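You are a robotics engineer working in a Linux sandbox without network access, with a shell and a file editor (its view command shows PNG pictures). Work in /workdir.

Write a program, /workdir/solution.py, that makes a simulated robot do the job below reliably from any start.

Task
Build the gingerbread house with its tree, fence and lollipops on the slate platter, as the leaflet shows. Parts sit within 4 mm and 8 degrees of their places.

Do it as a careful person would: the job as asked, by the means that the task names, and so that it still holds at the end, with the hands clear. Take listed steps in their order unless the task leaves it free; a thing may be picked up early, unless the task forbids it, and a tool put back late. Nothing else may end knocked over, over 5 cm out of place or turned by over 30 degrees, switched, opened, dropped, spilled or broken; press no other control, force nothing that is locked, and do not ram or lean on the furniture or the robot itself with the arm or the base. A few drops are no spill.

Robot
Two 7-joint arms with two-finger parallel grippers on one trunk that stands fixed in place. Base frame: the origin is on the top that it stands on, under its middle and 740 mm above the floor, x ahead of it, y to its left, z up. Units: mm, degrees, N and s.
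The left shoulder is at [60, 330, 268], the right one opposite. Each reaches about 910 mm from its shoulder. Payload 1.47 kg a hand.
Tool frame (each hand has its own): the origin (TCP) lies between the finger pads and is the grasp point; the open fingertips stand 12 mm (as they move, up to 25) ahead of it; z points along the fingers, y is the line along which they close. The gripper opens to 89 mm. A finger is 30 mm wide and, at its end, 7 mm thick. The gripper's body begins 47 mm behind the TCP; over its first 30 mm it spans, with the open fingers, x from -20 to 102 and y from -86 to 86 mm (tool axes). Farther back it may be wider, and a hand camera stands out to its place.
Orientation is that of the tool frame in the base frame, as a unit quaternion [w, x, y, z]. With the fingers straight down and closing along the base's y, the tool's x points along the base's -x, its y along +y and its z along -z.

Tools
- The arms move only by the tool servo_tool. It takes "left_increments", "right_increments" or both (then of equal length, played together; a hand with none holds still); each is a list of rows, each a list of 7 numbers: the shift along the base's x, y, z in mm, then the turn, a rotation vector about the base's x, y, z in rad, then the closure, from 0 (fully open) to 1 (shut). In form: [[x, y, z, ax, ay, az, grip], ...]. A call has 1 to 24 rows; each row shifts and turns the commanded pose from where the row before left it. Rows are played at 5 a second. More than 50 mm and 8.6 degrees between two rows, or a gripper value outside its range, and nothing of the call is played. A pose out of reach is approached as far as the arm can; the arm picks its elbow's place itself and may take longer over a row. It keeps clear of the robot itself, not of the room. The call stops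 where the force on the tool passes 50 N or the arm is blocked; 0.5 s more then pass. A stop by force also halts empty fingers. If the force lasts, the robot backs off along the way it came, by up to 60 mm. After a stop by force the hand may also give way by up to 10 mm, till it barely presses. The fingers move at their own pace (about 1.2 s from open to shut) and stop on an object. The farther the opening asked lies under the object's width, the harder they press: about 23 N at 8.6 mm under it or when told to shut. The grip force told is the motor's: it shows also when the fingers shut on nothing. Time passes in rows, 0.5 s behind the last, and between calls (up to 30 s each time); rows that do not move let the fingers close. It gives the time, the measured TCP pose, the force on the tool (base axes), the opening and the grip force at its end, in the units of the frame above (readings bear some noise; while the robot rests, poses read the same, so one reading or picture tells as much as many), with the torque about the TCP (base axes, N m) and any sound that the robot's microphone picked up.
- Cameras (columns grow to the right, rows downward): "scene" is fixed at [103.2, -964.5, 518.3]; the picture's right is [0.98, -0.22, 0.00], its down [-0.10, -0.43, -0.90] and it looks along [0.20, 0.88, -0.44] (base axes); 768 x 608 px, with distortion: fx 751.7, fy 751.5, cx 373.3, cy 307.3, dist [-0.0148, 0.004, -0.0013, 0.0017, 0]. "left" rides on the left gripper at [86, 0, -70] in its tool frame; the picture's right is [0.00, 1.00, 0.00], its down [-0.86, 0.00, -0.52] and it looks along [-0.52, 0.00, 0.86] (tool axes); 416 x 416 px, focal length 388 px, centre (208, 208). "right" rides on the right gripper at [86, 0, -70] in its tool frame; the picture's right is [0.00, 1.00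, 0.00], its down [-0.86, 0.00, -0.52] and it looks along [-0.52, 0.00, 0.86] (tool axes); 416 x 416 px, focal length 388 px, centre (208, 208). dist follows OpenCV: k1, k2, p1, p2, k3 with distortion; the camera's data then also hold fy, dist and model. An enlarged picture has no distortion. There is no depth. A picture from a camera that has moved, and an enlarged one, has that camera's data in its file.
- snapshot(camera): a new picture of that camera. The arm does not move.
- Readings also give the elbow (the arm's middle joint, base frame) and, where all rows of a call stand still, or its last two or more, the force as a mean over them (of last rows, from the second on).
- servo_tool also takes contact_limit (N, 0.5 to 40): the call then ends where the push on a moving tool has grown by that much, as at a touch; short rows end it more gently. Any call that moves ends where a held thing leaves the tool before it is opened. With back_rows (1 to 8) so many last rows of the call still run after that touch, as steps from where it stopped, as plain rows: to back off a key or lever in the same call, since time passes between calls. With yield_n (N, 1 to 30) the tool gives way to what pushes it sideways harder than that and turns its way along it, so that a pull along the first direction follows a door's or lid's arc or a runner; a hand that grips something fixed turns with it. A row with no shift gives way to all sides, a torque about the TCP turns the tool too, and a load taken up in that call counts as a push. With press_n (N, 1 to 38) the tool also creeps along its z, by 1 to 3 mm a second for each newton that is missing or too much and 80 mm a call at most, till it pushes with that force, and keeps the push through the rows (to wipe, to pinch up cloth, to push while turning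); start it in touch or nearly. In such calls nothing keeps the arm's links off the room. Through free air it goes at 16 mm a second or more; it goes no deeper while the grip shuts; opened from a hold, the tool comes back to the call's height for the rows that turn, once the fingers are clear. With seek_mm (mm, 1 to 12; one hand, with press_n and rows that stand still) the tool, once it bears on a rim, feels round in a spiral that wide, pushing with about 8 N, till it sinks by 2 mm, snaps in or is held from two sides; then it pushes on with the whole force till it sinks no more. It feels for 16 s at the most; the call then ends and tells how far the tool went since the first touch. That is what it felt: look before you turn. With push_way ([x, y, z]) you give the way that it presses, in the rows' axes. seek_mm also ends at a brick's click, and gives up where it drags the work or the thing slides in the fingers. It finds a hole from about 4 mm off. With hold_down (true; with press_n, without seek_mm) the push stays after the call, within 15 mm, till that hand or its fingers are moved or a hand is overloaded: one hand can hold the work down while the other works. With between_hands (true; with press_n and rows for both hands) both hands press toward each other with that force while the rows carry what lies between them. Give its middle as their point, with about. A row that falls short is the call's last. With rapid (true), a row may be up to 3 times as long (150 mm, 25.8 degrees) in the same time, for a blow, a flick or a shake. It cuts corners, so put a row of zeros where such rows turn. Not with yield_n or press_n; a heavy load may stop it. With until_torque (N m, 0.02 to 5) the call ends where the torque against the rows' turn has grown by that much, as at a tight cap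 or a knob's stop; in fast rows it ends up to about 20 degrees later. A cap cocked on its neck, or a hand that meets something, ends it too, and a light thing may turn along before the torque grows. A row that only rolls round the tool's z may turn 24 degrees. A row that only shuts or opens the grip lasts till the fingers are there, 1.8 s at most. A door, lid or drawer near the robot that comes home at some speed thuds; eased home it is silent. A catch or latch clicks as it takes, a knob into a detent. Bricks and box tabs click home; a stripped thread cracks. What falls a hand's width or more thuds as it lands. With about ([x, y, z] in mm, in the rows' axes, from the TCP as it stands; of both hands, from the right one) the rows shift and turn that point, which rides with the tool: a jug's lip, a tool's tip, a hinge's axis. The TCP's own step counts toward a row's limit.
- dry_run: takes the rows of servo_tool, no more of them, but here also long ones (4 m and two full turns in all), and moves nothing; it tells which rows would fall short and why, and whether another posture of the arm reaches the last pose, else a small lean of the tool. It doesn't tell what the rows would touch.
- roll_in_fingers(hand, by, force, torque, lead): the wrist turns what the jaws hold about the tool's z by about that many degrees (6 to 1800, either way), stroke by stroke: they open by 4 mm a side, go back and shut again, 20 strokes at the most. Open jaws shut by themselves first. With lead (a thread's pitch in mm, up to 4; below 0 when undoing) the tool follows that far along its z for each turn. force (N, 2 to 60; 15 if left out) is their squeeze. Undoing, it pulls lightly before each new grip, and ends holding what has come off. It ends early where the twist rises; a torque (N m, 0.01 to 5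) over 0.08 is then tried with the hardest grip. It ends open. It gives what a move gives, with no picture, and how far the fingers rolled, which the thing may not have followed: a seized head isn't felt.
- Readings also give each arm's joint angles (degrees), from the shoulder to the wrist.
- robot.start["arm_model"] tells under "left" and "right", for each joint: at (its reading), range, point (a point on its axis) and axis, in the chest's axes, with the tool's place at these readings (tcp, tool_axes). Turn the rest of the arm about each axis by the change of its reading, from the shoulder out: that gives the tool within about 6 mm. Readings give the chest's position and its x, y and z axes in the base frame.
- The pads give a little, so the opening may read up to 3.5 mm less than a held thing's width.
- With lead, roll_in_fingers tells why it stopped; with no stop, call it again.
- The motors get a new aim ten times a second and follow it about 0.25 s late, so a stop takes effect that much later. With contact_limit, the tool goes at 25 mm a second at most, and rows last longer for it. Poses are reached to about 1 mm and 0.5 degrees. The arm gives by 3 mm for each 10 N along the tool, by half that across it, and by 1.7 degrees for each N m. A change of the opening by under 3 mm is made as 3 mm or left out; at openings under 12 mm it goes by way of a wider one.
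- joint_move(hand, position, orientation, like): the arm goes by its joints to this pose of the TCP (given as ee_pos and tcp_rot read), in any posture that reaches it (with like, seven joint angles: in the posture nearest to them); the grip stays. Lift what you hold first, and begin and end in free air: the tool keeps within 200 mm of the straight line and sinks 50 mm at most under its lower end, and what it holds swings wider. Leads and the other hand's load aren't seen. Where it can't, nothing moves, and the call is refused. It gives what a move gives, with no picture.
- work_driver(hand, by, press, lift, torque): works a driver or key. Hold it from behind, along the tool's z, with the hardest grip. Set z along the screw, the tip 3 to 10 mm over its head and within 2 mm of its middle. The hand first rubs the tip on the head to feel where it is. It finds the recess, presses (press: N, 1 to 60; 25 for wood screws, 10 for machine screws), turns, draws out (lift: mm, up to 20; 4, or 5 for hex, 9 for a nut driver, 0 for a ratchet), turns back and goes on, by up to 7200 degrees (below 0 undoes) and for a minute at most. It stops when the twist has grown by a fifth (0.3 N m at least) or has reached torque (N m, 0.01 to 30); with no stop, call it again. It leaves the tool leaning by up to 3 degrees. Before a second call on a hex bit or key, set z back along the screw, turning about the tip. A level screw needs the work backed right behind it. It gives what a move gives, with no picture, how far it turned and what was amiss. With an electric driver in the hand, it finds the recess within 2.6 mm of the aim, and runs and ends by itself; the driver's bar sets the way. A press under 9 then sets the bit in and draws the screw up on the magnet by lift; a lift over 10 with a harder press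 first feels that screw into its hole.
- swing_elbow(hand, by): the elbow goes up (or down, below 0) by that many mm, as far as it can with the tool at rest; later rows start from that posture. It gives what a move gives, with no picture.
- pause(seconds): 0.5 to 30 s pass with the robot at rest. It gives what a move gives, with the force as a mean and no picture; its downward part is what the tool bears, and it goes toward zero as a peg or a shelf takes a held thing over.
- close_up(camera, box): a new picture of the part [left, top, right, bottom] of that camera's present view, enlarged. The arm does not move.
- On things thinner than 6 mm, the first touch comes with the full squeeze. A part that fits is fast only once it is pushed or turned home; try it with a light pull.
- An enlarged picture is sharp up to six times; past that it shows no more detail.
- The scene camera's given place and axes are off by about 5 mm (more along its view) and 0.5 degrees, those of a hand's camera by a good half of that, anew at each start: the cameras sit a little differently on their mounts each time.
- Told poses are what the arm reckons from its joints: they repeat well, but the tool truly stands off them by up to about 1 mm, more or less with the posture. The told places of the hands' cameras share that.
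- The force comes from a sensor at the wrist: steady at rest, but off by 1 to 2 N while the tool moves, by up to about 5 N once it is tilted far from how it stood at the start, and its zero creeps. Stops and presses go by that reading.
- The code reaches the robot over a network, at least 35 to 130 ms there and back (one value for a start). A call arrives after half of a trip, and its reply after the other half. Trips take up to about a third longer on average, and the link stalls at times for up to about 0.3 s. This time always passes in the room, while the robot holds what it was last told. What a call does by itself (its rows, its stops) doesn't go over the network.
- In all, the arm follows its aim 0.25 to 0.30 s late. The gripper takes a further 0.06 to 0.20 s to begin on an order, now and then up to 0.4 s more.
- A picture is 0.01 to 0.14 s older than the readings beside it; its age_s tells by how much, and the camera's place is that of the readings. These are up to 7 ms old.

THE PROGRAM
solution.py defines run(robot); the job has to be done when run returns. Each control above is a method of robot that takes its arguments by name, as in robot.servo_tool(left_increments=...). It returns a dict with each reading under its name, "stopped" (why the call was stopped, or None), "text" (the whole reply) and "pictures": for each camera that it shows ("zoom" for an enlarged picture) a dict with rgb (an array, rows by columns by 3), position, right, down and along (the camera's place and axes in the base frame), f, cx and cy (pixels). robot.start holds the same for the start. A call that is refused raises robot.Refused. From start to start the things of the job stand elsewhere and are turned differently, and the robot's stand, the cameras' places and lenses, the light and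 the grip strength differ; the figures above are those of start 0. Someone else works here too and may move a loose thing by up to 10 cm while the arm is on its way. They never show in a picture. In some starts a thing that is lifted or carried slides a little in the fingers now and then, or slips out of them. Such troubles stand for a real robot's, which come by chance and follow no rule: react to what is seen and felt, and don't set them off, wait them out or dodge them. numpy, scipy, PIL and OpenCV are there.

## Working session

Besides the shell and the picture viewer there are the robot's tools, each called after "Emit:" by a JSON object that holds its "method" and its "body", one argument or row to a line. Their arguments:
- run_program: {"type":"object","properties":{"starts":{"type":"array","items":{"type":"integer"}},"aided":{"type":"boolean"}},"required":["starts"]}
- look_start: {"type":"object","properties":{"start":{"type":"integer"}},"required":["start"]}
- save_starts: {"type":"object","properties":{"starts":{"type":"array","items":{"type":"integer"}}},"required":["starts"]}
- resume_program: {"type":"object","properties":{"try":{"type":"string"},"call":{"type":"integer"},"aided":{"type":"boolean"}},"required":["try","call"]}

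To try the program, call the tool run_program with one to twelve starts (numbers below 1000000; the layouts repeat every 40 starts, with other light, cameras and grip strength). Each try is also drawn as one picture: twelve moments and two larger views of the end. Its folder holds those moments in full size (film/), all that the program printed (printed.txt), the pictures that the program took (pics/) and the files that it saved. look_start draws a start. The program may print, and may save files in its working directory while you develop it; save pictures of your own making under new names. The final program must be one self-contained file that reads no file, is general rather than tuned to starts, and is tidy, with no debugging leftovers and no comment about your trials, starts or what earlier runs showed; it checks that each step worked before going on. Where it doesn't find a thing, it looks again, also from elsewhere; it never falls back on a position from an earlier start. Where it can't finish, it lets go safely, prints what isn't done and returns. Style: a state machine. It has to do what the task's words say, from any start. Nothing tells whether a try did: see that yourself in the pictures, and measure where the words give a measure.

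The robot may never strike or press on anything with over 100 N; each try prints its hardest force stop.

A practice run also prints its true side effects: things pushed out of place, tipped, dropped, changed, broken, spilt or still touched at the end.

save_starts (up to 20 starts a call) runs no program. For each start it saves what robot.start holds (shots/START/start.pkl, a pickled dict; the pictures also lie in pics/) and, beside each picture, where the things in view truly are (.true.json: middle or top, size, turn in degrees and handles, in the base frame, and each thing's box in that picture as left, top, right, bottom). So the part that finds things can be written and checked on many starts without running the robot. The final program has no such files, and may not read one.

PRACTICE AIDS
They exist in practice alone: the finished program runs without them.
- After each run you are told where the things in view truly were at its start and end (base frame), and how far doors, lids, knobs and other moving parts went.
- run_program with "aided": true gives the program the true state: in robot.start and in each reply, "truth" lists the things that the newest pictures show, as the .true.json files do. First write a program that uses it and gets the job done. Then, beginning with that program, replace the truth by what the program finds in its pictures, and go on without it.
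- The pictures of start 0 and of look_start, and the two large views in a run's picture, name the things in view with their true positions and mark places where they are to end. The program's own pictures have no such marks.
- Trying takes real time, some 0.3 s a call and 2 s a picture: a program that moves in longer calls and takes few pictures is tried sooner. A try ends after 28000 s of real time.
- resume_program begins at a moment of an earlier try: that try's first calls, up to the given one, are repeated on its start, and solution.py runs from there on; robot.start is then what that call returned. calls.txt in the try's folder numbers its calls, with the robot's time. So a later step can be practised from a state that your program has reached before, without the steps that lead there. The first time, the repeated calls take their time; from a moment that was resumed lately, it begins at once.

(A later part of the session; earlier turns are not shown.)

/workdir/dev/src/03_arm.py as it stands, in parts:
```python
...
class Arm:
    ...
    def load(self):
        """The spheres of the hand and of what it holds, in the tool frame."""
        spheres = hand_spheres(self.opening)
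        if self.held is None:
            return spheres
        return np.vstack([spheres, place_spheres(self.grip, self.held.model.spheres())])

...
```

```bash
cd /workdir; cat dev/src/03_arm.py dev/src/04_scene.py
```

```text
# ----------------------------------------------------------------------------- the arms

FULL_OPENING = 89.0
POINTING_DOWN = turn(Y, 180)
CAMERA_MOUNT = shift(86, 0, -70) @ turn(Y, -31.2) @ turn(Z, 90)


def tip_reach(opening):
    """How far the fingertips stand ahead of the TCP."""
    return np.sqrt(55.0 ** 2 - (opening / 2 - 8.5) ** 2) - 30.05


def hand_spheres(opening):
    """Spheres (x, y, z, radius) in the tool frame that fill the hand; the fingers come first."""
    half, tip = opening / 2, tip_reach(opening)
    rows = []
    for s in (-1, 1):
        rows += [(x, s * (half + 3.5), tip - z, 3.5) for x in (-11.5, -4, 4, 11.5) for z in (3.5, 10.5)]
        rows += [(x, s * (half + 6.5), tip - z, 6.5) for x in (-8.5, 0, 8.5) for z in (18, 28, 38)]
    for s in (-1, 1):
        rows += [(x, s * (half + 12), tip - 45, 9) for x in (-7, 7)]
        rows += [(0, s * (half + 27), tip - 60, 12), (0, s * (0.8 * half + 43), -42 - 0.45 * half, 12)]
        rows += [(0, s * 27, -67, 26), (0, s * 22, -100, 31), (0, s * 12, -132, 38)]
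    rows += [(0, 0, -67, 26), (0, 0, -170, 43), (0, 0, -210, 43), (0, 0, -250, 45)]
    rows += [(-46, 0, -103, 25), (62, 0, -107, 10), (93, 0, -82, 23)]
    return np.array(rows, float)


FINGER_SPHERES = 34


def place_spheres(pose, spheres):
    return np.column_stack([apply(pose, spheres[:, :3]), spheres[:, 3]])


def sphere_gap(a, b):
    """The least gap between two sets of spheres, for each leading index of a."""
    d = np.linalg.norm(a[..., :, None, :3] - b[..., None, :, :3], axis=-1)
    return (d - a[..., :, None, 3] - b[..., None, :, 3]).min((-1, -2))


class Arm:
    """Kinematics and state of one arm."""

    def __init__(self, start, side):
        model = start["arm_model"][side]
        chest = frame(np.array(start["chest axes"]).T, start["chest position"])
        self.side = side
        self.zero = np.array(model["at"], float)
        self.limits = np.array(model["range"], float)
        self.points = apply(chest, model["point"])
        self.axes = unit(np.array(model["axis"]) @ chest[:3, :3].T)
        self.rest = chest @ frame(Rotation.from_matrix(np.array(model["tool_axes"]).T).as_matrix(), model["tcp"])
        self.shoulder = self.points[0]
        shoulder, _, top, elbow, wrist = self.points[:5]
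        back = self.axes[4] * np.sign(dot(self.axes[4], elbow - wrist))
        self.body = [(1, shoulder + s * 40 * self.axes[1], 54) for s in (-1, 1)]
        self.body += [(2, shoulder + (top - shoulder) * k, 56) for k in (0.25, 0.5, 0.75)]
        self.body += [(2, elbow + s * 35 * self.axes[3], 54) for s in (-1, 1)]
        self.body += [(3, wrist + back * d, r) for d, r in ((310, 52), (240, 50), (170, 46), (100, 46))]
        self.body += [(4, wrist + s * 25 * self.axes[5], 46) for s in (-1, 1)]
        self.column = np.array([(*shoulder[:2], z, 54) for z in range(0, 270, 30)], float)
        self.mount = CAMERA_MOUNT.copy()   # the true camera in the tool frame
        self.closure = 0.0
        self.held = None                   # the thing in the fingers
        self.grip = None                   # and its pose in the tool frame
        self.read(start)
        self.aim = self.tool

    def read(self, reply):
        w, x, y, z = reply[self.side + "_tcp_rot"]
        self.tool = frame(Rotation.from_quat([x, y, z, w]).as_matrix(), reply[self.side + "_ee_pos"])
        self.joints = np.array(reply[self.side + "_joint angles"], float)
        self.opening = float(np.clip(reply[self.side + "_width"], 0, FULL_OPENING))
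        self.force = np.array(reply[self.side + "_contact_force"], float)

    def links(self, postures):
        """How each of the seven links is displaced from the model's posture."""
        pose, out = np.tile(np.eye(4), (len(postures), 1, 1)), []
        for i in range(7):
            step = np.tile(np.eye(4), (len(postures), 1, 1))
            step[:, :3, :3] = spin(self.axes[i], np.radians(postures[:, i] - self.zero[i]))
            step[:, :3, 3] = self.points[i] - step[:, :3, :3] @ self.points[i]
            pose = pose @ step
            out.append(pose)
        return out

    def tool_at(self, posture):
        return self.links(posture[None])[6][0] @ self.rest

    def spheres(self, postures, hand):
        """The links' spheres and the given spheres of the tool frame, at each posture."""
        links = self.links(postures)
        body = np.stack([links[i] @ np.append(p, 1) for i, p, _ in self.body], axis=1)
        body[..., 3] = [r for _, _, r in self.body]
        tools = links[6] @ self.rest
        centres = hand[:, :3] @ tools[:, :3, :3].transpose(0, 2, 1) + tools[:, None, :3, 3]
        radii = np.broadcast_to(hand[:, 3:], (len(postures), len(hand), 1))
        return body, np.concatenate([centres, radii], axis=-1)

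    def load(self):
        """The spheres of the hand and of what it holds, in the tool frame."""
        spheres = hand_spheres(self.opening)
        if self.held is None:
            return spheres
        return np.vstack([spheres, place_spheres(self.grip, self.held.model.spheres())])

    def volume(self):
        body, hand = self.spheres(self.joints[None], self.load())
        return np.vstack([body[0], hand[0]])

    def postures(self, tool):
        """All postures that reach a tool pose, for last-joint angles a degree apart."""
        a, s, w0, e0 = self.axes, self.shoulder, self.points[4], self.points[3]
        last = np.arange(self.limits[6, 0] + 5, self.limits[6, 1] - 4)
        whole = tool @ inverse(self.rest)
        wrist_turn = whole[:3, :3] @ spin(a[6], -np.radians(last - self.zero[6]))
        reach = wrist_turn @ (w0 - self.points[6]) + apply(whole, self.points[6]) - s
        upper, fore = s - e0, w0 - e0
        cosine = (dot(upper, upper) + dot(fore, fore) - dot(reach, reach)) \
            / (2 * np.linalg.norm(upper) * np.linalg.norm(fore))
        inner = angle_about(a[3], upper, fore)
        bend = np.sign(inner) * np.arccos(np.clip(cosine, -1, 1)) - inner
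        elbow_turn = spin(a[3], bend)
        u0, f0 = unit(elbow_turn @ fore - upper), elbow_turn @ a[4]
        u, sixth = unit(reach), wrist_turn @ a[5]
        cone = dot(u0, f0)[:, None]
        across = sixth - dot(sixth, u)[:, None] * u
        share = -cone * dot(sixth, u)[:, None] / np.maximum(np.linalg.norm(across, axis=1, keepdims=True), 1e-9)
        remainder = 1 - cone ** 2 - share ** 2
        possible = (np.abs(cosine) < 0.96) & (remainder[:, 0] > 0)

        def basis(first, second):
            third = unit(np.cross(first, second))
            return np.stack([first, np.cross(third, first), third], axis=-1)

        found = []
        for side, flip in itertools.product((-1, 1), repeat=2):
            f = cone * u + share * unit(across) + side * np.sqrt(np.abs(remainder)) * np.cross(u, unit(across))
            arm_turn = basis(u, f) @ basis(u0, f0).transpose(0, 2, 1)
            third = arm_turn @ a[2]
            second = flip * unit(np.cross(a[0], third))
            first = angle_about(a[0], a[1], second)
            change = [first, angle_about(second, spin(a[0], first) @ a[2], third),
                      angle_about(third, second, arm_turn @ a[1]), bend,
                      angle_about(f, arm_turn @ elbow_turn @ a[5], sixth),
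                      angle_about(sixth, f, wrist_turn @ a[6]) - angle_about(a[5], a[4], a[6])]
            q = np.column_stack([np.degrees(change).T + self.zero[:6], last])
            middle = self.limits.mean(1)
            found.append(((q - middle + 180) % 360 - 180 + middle)[possible])
        q = np.vstack(found)
        return q[((q > self.limits[:, 0] + 4) & (q < self.limits[:, 1] - 4)).all(1)]

    def awkwardness(self, q):
        """Small for an arm with its elbow up and its joints well within their ranges."""
        spare = np.minimum(q - self.limits[:, 0], self.limits[:, 1] - q)
        spare[:, 3] = np.minimum(2 * spare[:, 3], q[:, 3] - 35)
        return ((np.maximum(25 - spare, 0) / 15) ** 2).sum(1) + (q[:, 2] / 70) ** 2 + (q[:, 4] / 110) ** 2 \
            + (q[:, 1] * np.sin(np.radians(q[:, 2])) / 35) ** 2


# ----------------------------------------------------------------------------- the room


class Thing:
    """Something on the table, with the pose it was last seen at."""

    def __init__(self, kind, pose):
        self.kind, self.model, self.pose = kind, MODELS[kind], pose
        self.place = None   # the name of its place on the platter, once it is there

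    @property
    def middle(self):
        return apply(self.pose, (self.model.low + self.model.high) / 2)

    def distance(self, points):
        """Signed distance of points from the thing; from far away, that from its bounds."""
        p = apply(inverse(self.pose), points)
        d = np.linalg.norm(np.maximum(np.maximum(self.model.low - p, p - self.model.high), 0), axis=-1)
        near = d < 90
        if near.any():
            d[near] = self.model.distance(p[near])
        return d


ROOM = {"x": (-150, 700), "y": (-800, 510), "z": (0, 900)}
TRAVEL_MARGIN = 20.0


def room_gap(spheres, things):
    """For each sphere, the gap to the table, the room's bounds and the things."""
    low, high = np.array(list(ROOM.values()), float).T
    centres = spheres[..., :3]
    d = np.minimum(centres - low, high - centres).min(-1)
    for thing in things:
        d = np.minimum(d, thing.distance(centres))
    return d - spheres[..., 3]


def hand_slack(tool, opening, things):
    """How much room the hand has beyond what it needs: little at the fingers, more behind."""
    d = room_gap(place_spheres(tool, hand_spheres(opening)), things)
    return d[:FINGER_SPHERES].min() - 0.3, d[FINGER_SPHERES:].min() - 5


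def arm_gap(arm, postures, load, things, others):
    """At each posture, the gap of the links to the room and of the arm to the robot."""
    body, hand = arm.spheres(postures, load)
    links = room_gap(body[:, 2:], things).min(1) - 10
    own = np.minimum(sphere_gap(np.concatenate([hand, body[:, 9:]], axis=1), arm.column),
                     sphere_gap(np.concatenate([hand, body[:, 10:]], axis=1), body[:, :4])) + 8
    other = sphere_gap(np.concatenate([hand, body], axis=1), others) - 5
    return np.minimum(links, np.minimum(own, other))


def plan_reach(arm, tools, opening, things, others):
    """The cost and first posture of a straight run through tool poses, or None."""
    stops = [tools[0]]
    for a, b in zip(tools, tools[1:]):
        count = int(np.ceil(max(gap(a, b)[0] / 25, gap(a, b)[1] / 10, 1)))
        stops += [blend(a, b, (i + 1) / count) for i in range(count)]
    fingers = body = 20.0
    for tool in stops[::-1]:
        slack = hand_slack(tool, opening, things)
        fingers, body = min(fingers, slack[0]), min(body, slack[1])
        if min(fingers, body) < 0:
            return None
    load = hand_spheres(opening)
    options = arm.postures(tools[-1])
    options = options[np.argsort(arm.awkwardness(options))]
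    options = options[arm.awkwardness(options) < 9][::4][:40]
    if not len(options):
        return None
    costs = arm.awkwardness(options) + 1.5 * (1 - np.clip(arm_gap(arm, options, load, things, others), 0, 25) / 25)
    costs[arm_gap(arm, options, load, things, others) < 0] = np.inf
    if not np.isfinite(costs.min()):
        return None
    chain = [options[np.argmin(costs)]]
    for tool in stops[-2::-1]:
        options = arm.postures(tool)
        if not len(options):
            return None
        jumps = np.linalg.norm(options - chain[-1], axis=1)
        if jumps.min() > 30:
            return None
        chain.append(options[np.argmin(jumps)])
    chain = np.array(chain)
    if arm_gap(arm, chain, load, things, others).min() < 0:
        return None
    return max(costs.min(), arm.awkwardness(chain).max()) + 1.5 * (1 - body / 20), chain[-1]


def path_gap(arm, start, end, things, others):
    """The least gap along a move by the joints."""
    count = int(np.abs(end - start).max() / 3) + 2
    postures = np.linspace(start, end, count)
    load = arm.load()
    hand = arm.spheres(postures, load)[1]
    tips = np.array([link[:3, 3] for link in arm.links(postures)[6] @ arm.rest])
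    astray = np.linalg.norm(tips - np.linspace(tips[0], tips[-1], count), axis=1).max()
    if astray > 170 or tips[:, 2].min() < min(tips[0, 2], tips[-1, 2]) - 35:
        return -1.0
    return min(room_gap(hand, things).min(), arm_gap(arm, postures, load, things, others).min() + 10)


def plan_route(arm, goal, things, others):
    """Postures that lead clear of everything from where the arm is to the goal, or None."""
    start = arm.joints
    ends = [path_gap(arm, q, q, things, others) for q in (start, goal)]
    if ends[1] < 0:
        return None
    needs = [min(TRAVEL_MARGIN, end - 2) for end in ends]
    if path_gap(arm, start, goal, things, others) >= min(needs):
        return [goal]

    def raised(q, height):
        options = arm.postures(moved(arm.tool_at(q), height * Z))
        return options[np.argmin(np.linalg.norm(options - q, axis=1))] if len(options) else q

    random = np.random.default_rng(1)
    vias = [raised(q, h) for q in (start, goal, (start + goal) / 2) for h in (70, 160)]
    for _ in range(40):
        q = start + (goal - start) * random.uniform(0, 1)
        q = q + random.normal(size=7) * (20, 15, 10, 20, 20, 20, 20) - (0, 10, 0, 20, 0, -10, 0)
        vias.append(np.clip(q, arm.limits[:, 0] + 10, arm.limits[:, 1] - 10))
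    known = {}

    def clear(i, j):
        if (i, j) not in known:
            need = needs[0] if i < 0 else needs[1] if j < 0 else TRAVEL_MARGIN
            a, b = start if i < 0 else vias[i], goal if j < 0 else vias[j]
            known[i, j] = path_gap(arm, a, b, things, others) >= need
        return known[i, j]

    def length(route):
        return np.linalg.norm(np.diff([start, *[vias[i] for i in route], goal], axis=0), axis=1).sum()

    routes = [(i,) for i in range(len(vias))] + list(itertools.permutations(range(len(vias)), 2))
    for route in sorted(routes, key=lambda r: length(r) + 25 * len(r)):
        if clear(-1, route[0]) and clear(route[-1], -1) and (len(route) == 1 or clear(*route)):
            return [vias[i] for i in route] + [goal]
    return None
```

```bash
cd /workdir; cat dev/base.py; cat dev/mont.py; ls shots/0 shots/0/pics; cat shots/0/pics/*scene*.true.json | head -c 6000
```

```text
import numpy as np, cv2, time, pickle
from scipy.spatial.transform import Rotation as Rot
DOWN=np.array([[-1.,0,0],[0,1,0],[0,0,-1]])
def q2R(q): return Rot.from_quat([q[1],q[2],q[3],q[0]]).as_matrix()
def rz(a): return Rot.from_euler('z',a,degrees=True).as_matrix()
def ry(a): return Rot.from_euler('y',a,degrees=True).as_matrix()
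def rx(a): return Rot.from_euler('x',a,degrees=True).as_matrix()
class B:
    def __init__(s,robot):
        s.r=robot; s.last=robot.start; s.g={'left':0.,'right':0.}; s.n=0
    def pose(s,h): return np.array(s.last[h+'_ee_pos'],float), q2R(s.last[h+'_tcp_rot'])
    def move(s,h,p,R=None,g=None,step=40,**kw):
        p0,R0=s.pose(h)
        if R is None: R=R0
        if g is not None: s.g[h]=g
        d=np.array(p,float)-p0; rv=Rot.from_matrix(R@R0.T).as_rotvec()
        n=int(max(1,np.ceil(np.linalg.norm(d)/step),np.ceil(np.degrees(np.linalg.norm(rv))/8)))
        rows=[[*(d/n),*(rv/n),s.g[h]]]*n
        while rows:
            t=time.time()
            s.last=s.r.servo_tool(**{h+'_increments':[list(map(float,x)) for x in rows[:24]]},**kw); rows=rows[24:]
            p1,R1=s.pose(h)
            print('move',h,np.round(p,1),'->',p1,'ang err %.2f'%np.degrees(Rot.from_matrix(R@R1.T).magnitude()),s.last['stopped'],list(s.last.get('pictures',{})),'%.1fs'%(time.time()-t),s.last[h+'_joint angles'],s.last[h+'_contact_force'],s.last[h+'_width'])
            if s.last['stopped']: break
        return s.last
    def campose(s,c,along,yaw=0):
        pass
    def save(s,r,name):
        for k,p in r['pictures'].items():
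            cv2.imwrite(f'{name}_{k}.png',p['rgb'][:,:,::-1])
        pickle.dump(r,open(name+'.pkl','wb'))
CAM_P=np.array([86.,0,-70]); 
_a=np.radians(31.2)
CAM_R=np.array([[0,1,0],[-np.cos(_a),0,-np.sin(_a)],[-np.sin(_a),0,np.cos(_a)]]).T  # columns right, down, along in tool
def view_pose(target,dist,az,el):
    """camera looks at target, heading az, pitched down by el"""
    R=rz(az)@ry(el-58.8)@DOWN
    along=R@CAM_R[:,2]
    c=np.array(target,float)-dist*along
    return c-R@CAM_P,R
def project(p,P):
    d=np.array(P,float)-p['position']
    z=d@p['along']
    return np.stack([p['cx']+p['f']*(d@p['right'])/z,p['cy']+p['f']*(d@p['down'])/z],-1)
def mosaic(robot,cam,box,n,m,name):
    x0,y0,x1,y1=box; w=(x1-x0)/n
    tiles=[]
    for j in range(m):
        for i in range(n):
            r=robot.close_up(camera=cam,box=[int(x0+i*w),int(y0+j*w),int(x0+(i+1)*w),int(y0+(j+1)*w)])
            tiles.append(r['pictures']['zoom'])
    p=dict(tiles[0])
    p['rgb']=np.vstack([np.hstack([t['rgb'] for t in tiles[j*n:(j+1)*n]]) for j in range(m)])
    cv2.imwrite(name+'.png',p['rgb'][:,:,::-1]); pickle.dump(p,open(name+'.pkl','wb'))
    return p
def R2q(R):
    x,y,z,w=Rot.from_matrix(R).as_quat(); return [float(w),float(x),float(y),float(z)]
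def axrot(a,t):
    K=np.array([[0,-a[2],a[1]],[a[2],0,-a[0]],[-a[1],a[0],0]])
    return np.eye(3)+np.sin(t)*K+(1-np.cos(t))*K@K
class Kin:
    def __init__(s,start,h):
        m=start['arm_model'][h]; c=np.array(start['chest position'])
        s.q0=np.array(m['at']); s.lim=np.array(m['range']); s.pt=np.array(m['point'])+c
        s.ax=np.array(m['axis']); s.ax/=np.linalg.norm(s.ax,axis=1)[:,None]
        s.tcp=np.array(m['tcp'])+c; s.R=np.array(m['tool_axes']).T
    def fk(s,q):
        R=np.eye(3); t=np.zeros(3); P=[];A=[]
        for i in range(7):
            P.append(R@s.pt[i]+t); A.append(R@s.ax[i])
            Ri=axrot(s.ax[i],np.radians(q[i]-s.q0[i]))
            t=t+R@(s.pt[i]-Ri@s.pt[i]); R=R@Ri
        return R@s.tcp+t,R@s.R,np.array(P),np.array(A)
    def ik(s,p,R,seed,j3=0):
        q=np.array(seed,float)
        for it in range(80):
            p1,R1,P,A=s.fk(q)
            e=np.r_[(p-p1)/200,Rot.from_matrix(R@R1.T).as_rotvec(),np.radians(j3-q[2])]
            if np.abs(e).max()<1e-4: return q
            J=np.vstack([np.cross(A,p1-P).T/200,A.T,np.eye(7)[2]])
            dq=np.linalg.solve(J.T@J+1e-4*np.eye(7),J.T@e)
            dq*=min(1,0.4/np.abs(dq).max())
            q=np.clip(q+np.degrees(dq),s.lim[:,0],s.lim[:,1])
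        return None
def jmove(b,K,h,p,R,seeds=None):
    p=np.array(p,float)
    sg=1 if h=='left' else -1
    best=None
    for j7 in (-120,0,120):
        az=np.degrees(np.arctan2(p[1]-330*sg,p[0]-60))
        q=K[h].ik(p,R,[-sg*az,0,0,100,0,80,j7])
        if q is not None and (best is None or abs(q[6])<abs(best[6])): best=q
    t0=b.last['time']
    try:
        b.last=b.r.joint_move(hand=h,position=[float(x) for x in p],orientation=R2q(R),**({} if best is None else dict(like=[float(x) for x in best])))
    except b.r.Refused as e:
        print('refused',h,p,e,best); return
    p1,R1=b.pose(h)
    print('jmove',h,np.round(p,1),'->',p1,'ang %.2f'%np.degrees(Rot.from_matrix(R@R1.T).magnitude()),None if best is None else best.round(1),b.last[h+'_joint angles'],'dt %.1f'%(b.last['time']-t0),b.last['stopped'],'fkerr',(K[h].fk(b.last[h+'_joint angles'])[0]-p1).round(1))
def settle(b,t=1.0):
    b.last=b.r.pause(seconds=t)
def grip(b,h,w):
    b.g[h]=float(np.clip(1-w/89,0,1))
    b.last=b.r.servo_tool(**{h+'_increments':[[0,0,0,0,0,0,b.g[h]]]})
    print('grip',h,w,b.last[h+'_width'],b.last[h+'_finger_force'],b.last[h+'_ee_pos'],b.last[h+'_contact_force'],b.last['time'])
import sys,cv2,numpy as np
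def mont(files,out,cols,scale=1.0):
    ims=[cv2.imread(f) for f in files]
    h=max(i.shape[0] for i in ims); w=max(i.shape[1] for i in ims)
    rows=(len(ims)+cols-1)//cols
    M=np.zeros((rows*h,cols*w,3),np.uint8)
    for k,i in enumerate(ims):
        M[(k//cols)*h:(k//cols)*h+i.shape[0],(k%cols)*w:(k%cols)*w+i.shape[1]]=i
    if scale!=1: M=cv2.resize(M,None,fx=scale,fy=scale,interpolation=cv2.INTER_AREA if scale<1 else cv2.INTER_CUBIC)
    cv2.imwrite(out,M)
if __name__=='__main__':
    mont(sys.argv[4:],sys.argv[1],int(sys.argv[2]),float(sys.argv[3]))
shots/0:
pics
start.pkl

shots/0/pics:
000_left.json
000_left.png
000_left.true.json
000_right.json
000_right.png
000_right.true.json
000_scene.json
000_scene.png
000_scene.true.json
{"time_s": 0.0, "things": [{"name": "slate platter", "centre": [383.0, -109.0, 12.0], "size": [250.0, 170.0, 24.0], "yaw": -90.0, "tilt": 0, "foot_top_z": [0.0, 24.0], "box": [358, 310, 528, 417]}, {"name": "gingerbread side wall", "centre": [360.0, 117.0, 36.0], "size": [100.0, 6.0, 56.0], "yaw": -96.0, "tilt": 0, "foot_top_z": [8.0, 64.0], "box": [377, 249, 388, 304]}, {"name": "gingerbread side wall", "centre": [398.0, 113.0, 36.0], "size": [100.0, 6.0, 56.0], "yaw": -96.0, "tilt": 0, "foot_top_z": [8.0, 64.0], "box": [399, 248, 413, 303]}, {"name": "gingerbread door gable", "centre": [435.0, 108.0, 52.0], "size": [118.0, 6.0, 87.0], "yaw": -96.0, "tilt": 0, "foot_top_z": [8.0, 95.0], "box": [422, 240, 438, 302]}, {"name": "gingerbread back gable", "centre": [473.0, 104.0, 52.0], "size": [118.0, 6.0, 87.0], "yaw": -96.0, "tilt": 0, "foot_top_z": [8.0, 95.0], "box": [443, 239, 462, 301]}, {"name": "gingerbread roof panel", "centre": [109.0, 56.0, 11.0], "size": [59.0, 108.0, 21.0], "yaw": -175.0, "tilt": 0, "foot_top_z": [0.0, 21.0],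 "box": [205, 306, 255, 343]}, {"name": "gingerbread roof panel", "centre": [233.0, -358.0, 11.0], "size": [59.0, 108.0, 21.0], "yaw": 91.0, "tilt": 0, "foot_top_z": [0.0, 21.0], "box": [312, 463, 424, 517]}, {"name": "striped candy stick", "centre": [215.0, -131.0, 12.0], "size": [12.0, 100.0, 12.0], "yaw": -21.0, "tilt": 0, "foot_top_z": [6.0, 18.0], "box": [304, 353, 329, 399]}, {"name": "forked tree biscuit", "centre": [424.0, -332.0, 37.0], "size": [56.0, 6.0, 58.0], "yaw": -90.0, "tilt": 0, "foot_top_z": [8.0, 66.0], "box": [515, 400, 539, 462]}, {"name": "pointed tree biscuit", "centre": [462.0, -332.0, 45.0], "size": [56.0, 6.0, 74.0], "yaw": -90.0, "tilt": 0, "foot_top_z": [8.0, 82.0], "box": [546, 387, 572, 457]}, {"name": "fence biscuit", "centre": [386.0, -332.0, 26.0], "size": [70.0, 6.0, 35.0], "yaw": -90.0, "tilt": 0, "foot_top_z": [8.0, 43.0], "box": [482, 412, 511, 470]}, {"name": "orange lollipop", "centre": [489.0, -454.0, 6.0], "size": [19.0, 19.0, 52.0], "yaw": 160.0, "tilt": 78, "foot_top_z": [-10.0, 22.0], "box": [621, 489, 641, 534]}, {"name": "orange lollipop", "centre": [217.0, -240.0, 6.0], "size": [19.0, 19.0, 52.0], "yaw": 144.0, "tilt": 80, "foot_top_z": [-9.0, 22.0], "box": [322, 408, 347, 440]}, {"name": "gingerbread leaflet", "centre": [626.0, -91.0, 133.0], "size": [420.0, 193.0, 265.0], "yaw": -86.0, "tilt": 0, "foot_top_z": [0.0, 265.0], "box": [473, 138, 767, 428]}, {"name": "wall biscuit holder", "centre": [416.0, 110.0, 9.0], "size": [124.0, 145.0, 17.0], "yaw": -96.0, "tilt": 0, "foot_top_z": [0.0, 17.0], "box": [369, 271, 468, 312]}, {"name": "stick rest", "centre": [215.0, -131.0, 6.0], "size": [80.0, 26.0, 12.0], "yaw": -111.0, "tilt": 0, "foot_top_z": [0.0, 12.0], "box": [301, 361, 333, 400]}]}
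```

View /workdir/start0/pics/000_scene.png

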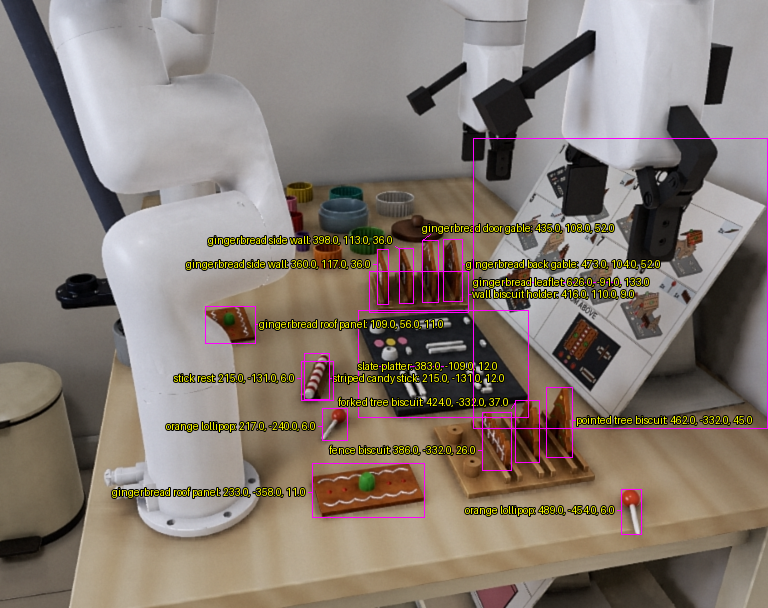

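```bash
cd /workdir; ls runs runs/005_start0 runs/007_start0; python3 -c "
import pickle
p=pickle.load(open('runs/005_start0/plat_top.pkl','rb'))
print({k:(v if k!='rgb' else v.shape) for k,v in p.items()})
"; python3 dev/mont.py dev/m1.png 3 0.55 runs/005_start0/plat_top.png runs/005_start0/plat_x.png runs/005_start0/plat_y.png runs/005_start0/wall_top.png runs/005_start0/wall_x.png runs/005_start0/gard_x.png
```

```text
runs:
002_start1
004_start0
005_start0
006_start0
007_start0

runs/005_start0:
calls.txt
film
film.png
gard_top.pkl
gard_top.png
gard_x.pkl
gard_x.png
leaf0.pkl
leaf0.png
leaf1.pkl
leaf1.png
leaf2.pkl
leaf2.png
leaf3.pkl
leaf3.png
leaf4.pkl
leaf4.png
pics
plat_top.pkl
plat_top.png
plat_x.pkl
plat_x.png
plat_y.pkl
plat_y.png
printed.txt
solution.py
wall_top.pkl
wall_top.png
wall_x.pkl
wall_x.png

runs/007_start0:
back.pkl
back.png
back_hand.pkl
back_own.pkl
back_own_left.png
calls.txt
door.pkl
door.png
door_hand.pkl
door_own.pkl
door_own_left.png
fence.pkl
fence.png
fence_hand.pkl
fence_own.pkl
fence_own_right.png
film
film.png
fork.pkl
fork.png
fork_hand.pkl
fork_own.pkl
fork_own_right.png
pics
printed.txt
roof.pkl
roof.png
roof_hand.pkl
roof_own.pkl
roof_own_left.png
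solution.py
spire.pkl
spire.png
spire_hand.pkl
spire_own.pkl
spire_own_right.png
wall.pkl
wall.png
wall_hand.pkl
wall_own.pkl
wall_own_left.png
{'position': array([ 381.7, -107.9,  309. ]), 'right': array([ 0.005 ,  1.    , -0.0011]), 'down': array([ 1.e+00, -5.e-03, -3.e-04]), 'along': array([-3.e-04, -1.e-03, -1.e+00]), 'f': 1681.3, 'cx': 832.0, 'cy': 650.0, 'age_s': 0.029, 'rgb': (1248, 1664, 3)}
```

View /workdir/dev/m1.png

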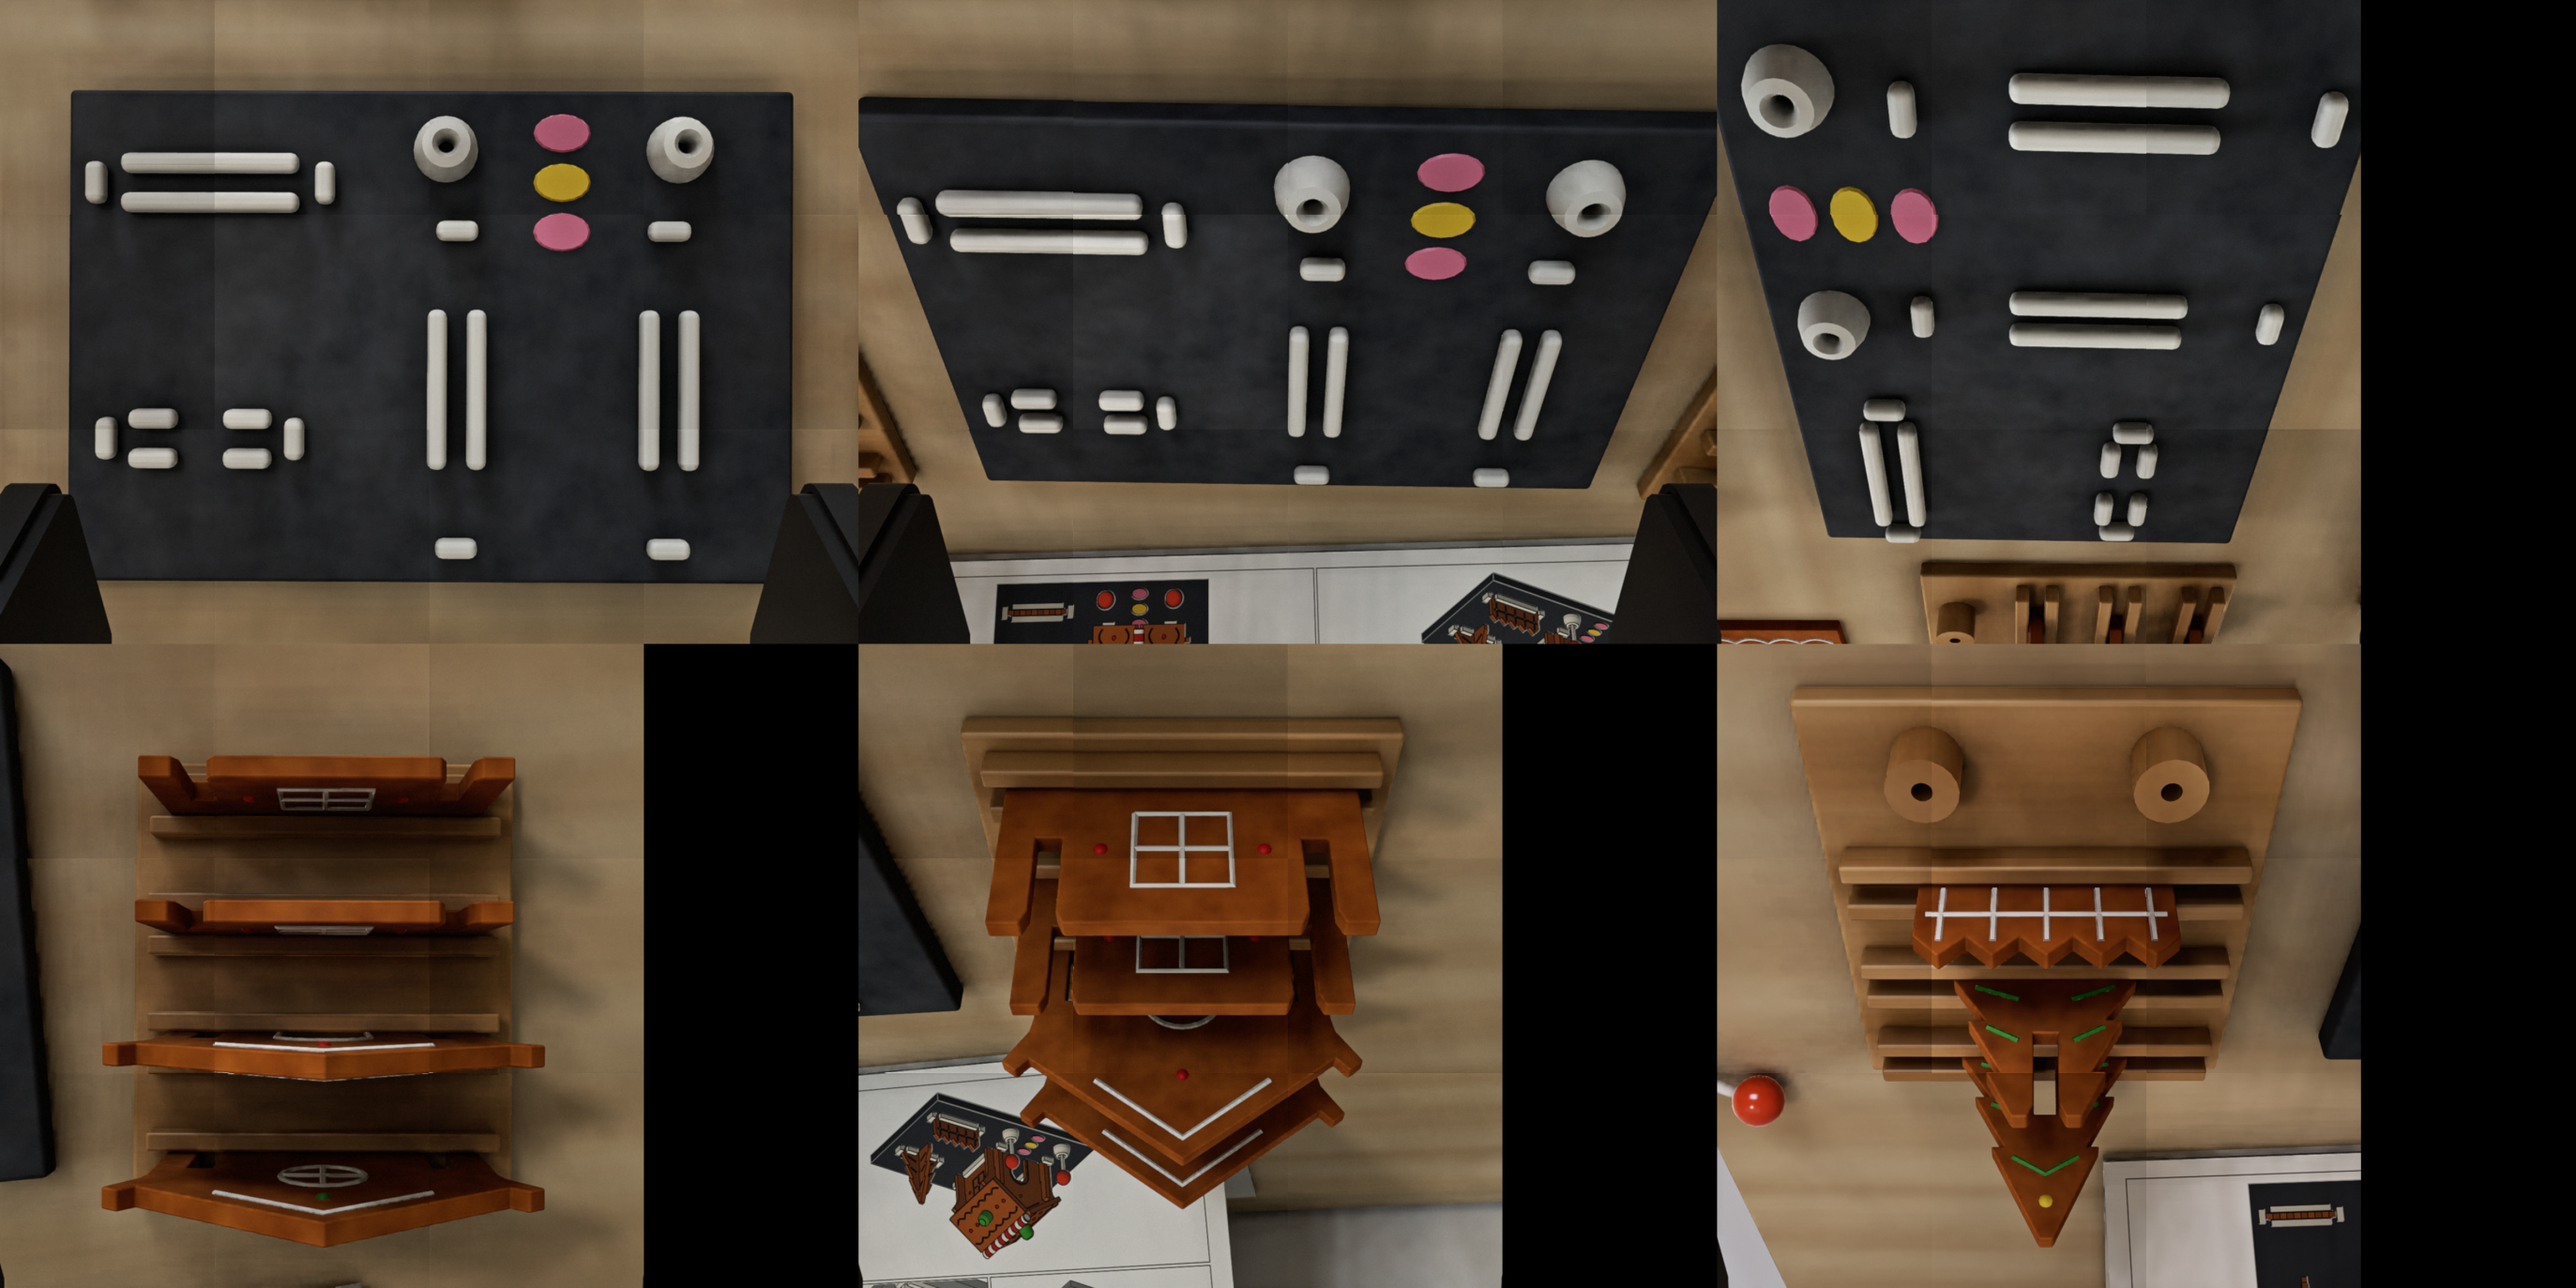

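```bash
cd /workdir; cat dev/lay.py; python3 - <<'E'
import pickle
s=pickle.load(open('shots/0/start.pkl','rb'))
print(s.keys())
print(s['arm_model']['left'])
print(s['arm_model']['right']['range'])
print({k:v for k,v in s['pictures']['left'].items() if k!='rgb'})
E
grep -c . dev/lay.txt; head -20 dev/lay.txt; cat runs/007_start0/calls.txt | head -30
```

```text
import json,pickle,numpy as np
from collections import defaultdict
D=defaultdict(list)
for s in range(30):
    seen={}
    for c in ['scene','left','right']:
        t=json.load(open(f'shots/{s}/pics/000_{c}.true.json'))['things']
        for x in t:
            seen[(x['name'],tuple(x['centre']))]=x
    for (n,c),x in seen.items(): D[n].append((s,x['centre'],x['size'],x['yaw'],x['tilt']))
for n,l in D.items():
    print(n,len(l))
    if n in('gingerbread side wall',): l=l[:20]
    for r in l: print('   ',*r)
for s in range(30):
    st=pickle.load(open(f'shots/{s}/start.pkl','rb'))
    p=st['pictures']['scene']
    print(s,st['left_ee_pos'],st['right_ee_pos'],p['position'],p['along'],p['f'],st['chest position'])
dict_keys(['stopped', 'text', 'time', 'left_ee_pos', 'left_tcp_rot', 'left_contact_force', 'left_ft_torque', 'left_width', 'left_finger_force', 'left_joint angles', 'left_elbow', 'right_ee_pos', 'right_tcp_rot', 'right_contact_force', 'right_ft_torque', 'right_width', 'right_finger_force', 'right_joint angles', 'right_elbow', 'chest position', 'chest axes', 'pictures', 'arm_model'])
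{'at': [39.86, 14.39, 3.87, 93.27, -1.02, 72.38, -136.06], 'range': [[-175.0, 175.0], [-116.0, 118.0], [-175.0, 175.0], [-3.0, 181.0], [-175.0, 175.0], [-95.0, 178.0], [-175.0, 175.0]], 'point': [[60.0, 330.0, 0.0], [60.0, 330.0, 0.0], [115.9, 283.3, 283.8], [152.6, 248.1, 270.8], [405.6, 6.4, 240.9], [405.6, 6.4, 240.9], [460.4, -46.3, 143.9]], 'axis': [[0.0, 0.0, -1.0], [0.6408, 0.7677, 0.0], [-0.1908, 0.1593, -0.9686], [0.6896, 0.724, -0.0168], [-0.6866, 0.661, 0.3029], [0.6936, 0.7204, 0.0002], [0.0, -0.0003, 1.0]], 'slides': [False, False, False, False, False, False, False], 'tcp': [460.4, -46.2, -5.9], 'tool_axes': [[-1.0, -0.0005, 0.0], [-0.0005, 1.0, 0.0003], [0.0, 0.0003, -1.0]]}
[[-175.0, 175.0], [-116.0, 118.0], [-175.0, 175.0], [-3.0, 181.0], [-175.0, 175.0], [-95.0, 178.0], [-175.0, 175.0]]
{'position': array([373.2, -45.5, 332.1]), 'right': array([ 2.e-04,  1.e+00, -3.e-04]), 'down': array([ 0.8552, -0.    ,  0.5182]), 'along': array([ 5.182e-01, -4.000e-04, -8.552e-01]), 'f': 388.0, 'cx': 208.0, 'cy': 208.0, 'age_s': 0.026}
485
slate platter 30
    0 [383.0, -109.0, 12.0] [250.0, 170.0, 24.0] -90.0 0
    1 [398.0, -120.0, 12.0] [250.0, 170.0, 24.0] -90.0 0
    2 [310.0, -47.0, 12.0] [250.0, 170.0, 24.0] -91.0 0
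    3 [404.0, -117.0, 12.0] [250.0, 170.0, 24.0] -99.0 0
    4 [370.0, -110.0, 12.0] [250.0, 170.0, 24.0] -90.0 0
    5 [372.0, -116.0, 12.0] [250.0, 170.0, 24.0] -95.0 0
    6 [368.0, -122.0, 12.0] [250.0, 170.0, 24.0] -88.0 0
    7 [393.0, -111.0, 12.0] [250.0, 170.0, 24.0] -94.0 0
    8 [336.0, -62.0, 12.0] [250.0, 170.0, 24.0] -101.0 0
    9 [311.0, -57.0, 12.0] [250.0, 170.0, 24.0] -90.0 0
    10 [415.0, -314.0, 12.0] [250.0, 170.0, 24.0] -96.0 0
    11 [329.0, -47.0, 12.0] [250.0, 170.0, 24.0] -91.0 0
    12 [370.0, -310.0, 12.0] [250.0, 170.0, 24.0] -90.0 0
    13 [370.0, -110.0, 12.0] [250.0, 170.0, 24.0] -90.0 0
    14 [402.0, -317.0, 12.0] [250.0, 170.0, 24.0] -88.0 0
    15 [369.0, -112.0, 12.0] [250.0, 170.0, 24.0] -93.0 0
    16 [362.0, -122.0, 12.0] [250.0, 170.0, 24.0] -93.0 0
    17 [367.0, -115.0, 12.0] [250.0, 170.0, 24.0] -89.0 0
    18 [379.0, -294.0, 12.0] [250.0, 170.0, 24.0] -93.0 0
1 2.2 s joint_move
2 4.4 s joint_move
3 6.2 s servo_tool
4 8.0 s servo_tool
5 9.2 s servo_tool
6 10.9 s servo_tool
7 13.2 s joint_move
8 14.7 s pause
9 14.7 s close_up
10 14.8 s close_up
11 14.8 s close_up
12 14.9 s close_up
13 14.9 s close_up
14 15.0 s close_up
15 15.1 s close_up
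16 15.1 s close_up
17 15.2 s close_up
18 15.3 s snapshot
19 17.5 s joint_move
20 19.2 s servo_tool
21 21.8 s servo_tool
22 23.0 s servo_tool
23 24.3 s servo_tool
24 25.6 s joint_move
25 26.3 s servo_tool
26 28.1 s servo_tool
27 29.5 s servo_tool
28 31.3 s servo_tool
29 33.4 s joint_move
30 34.9 s pause
```

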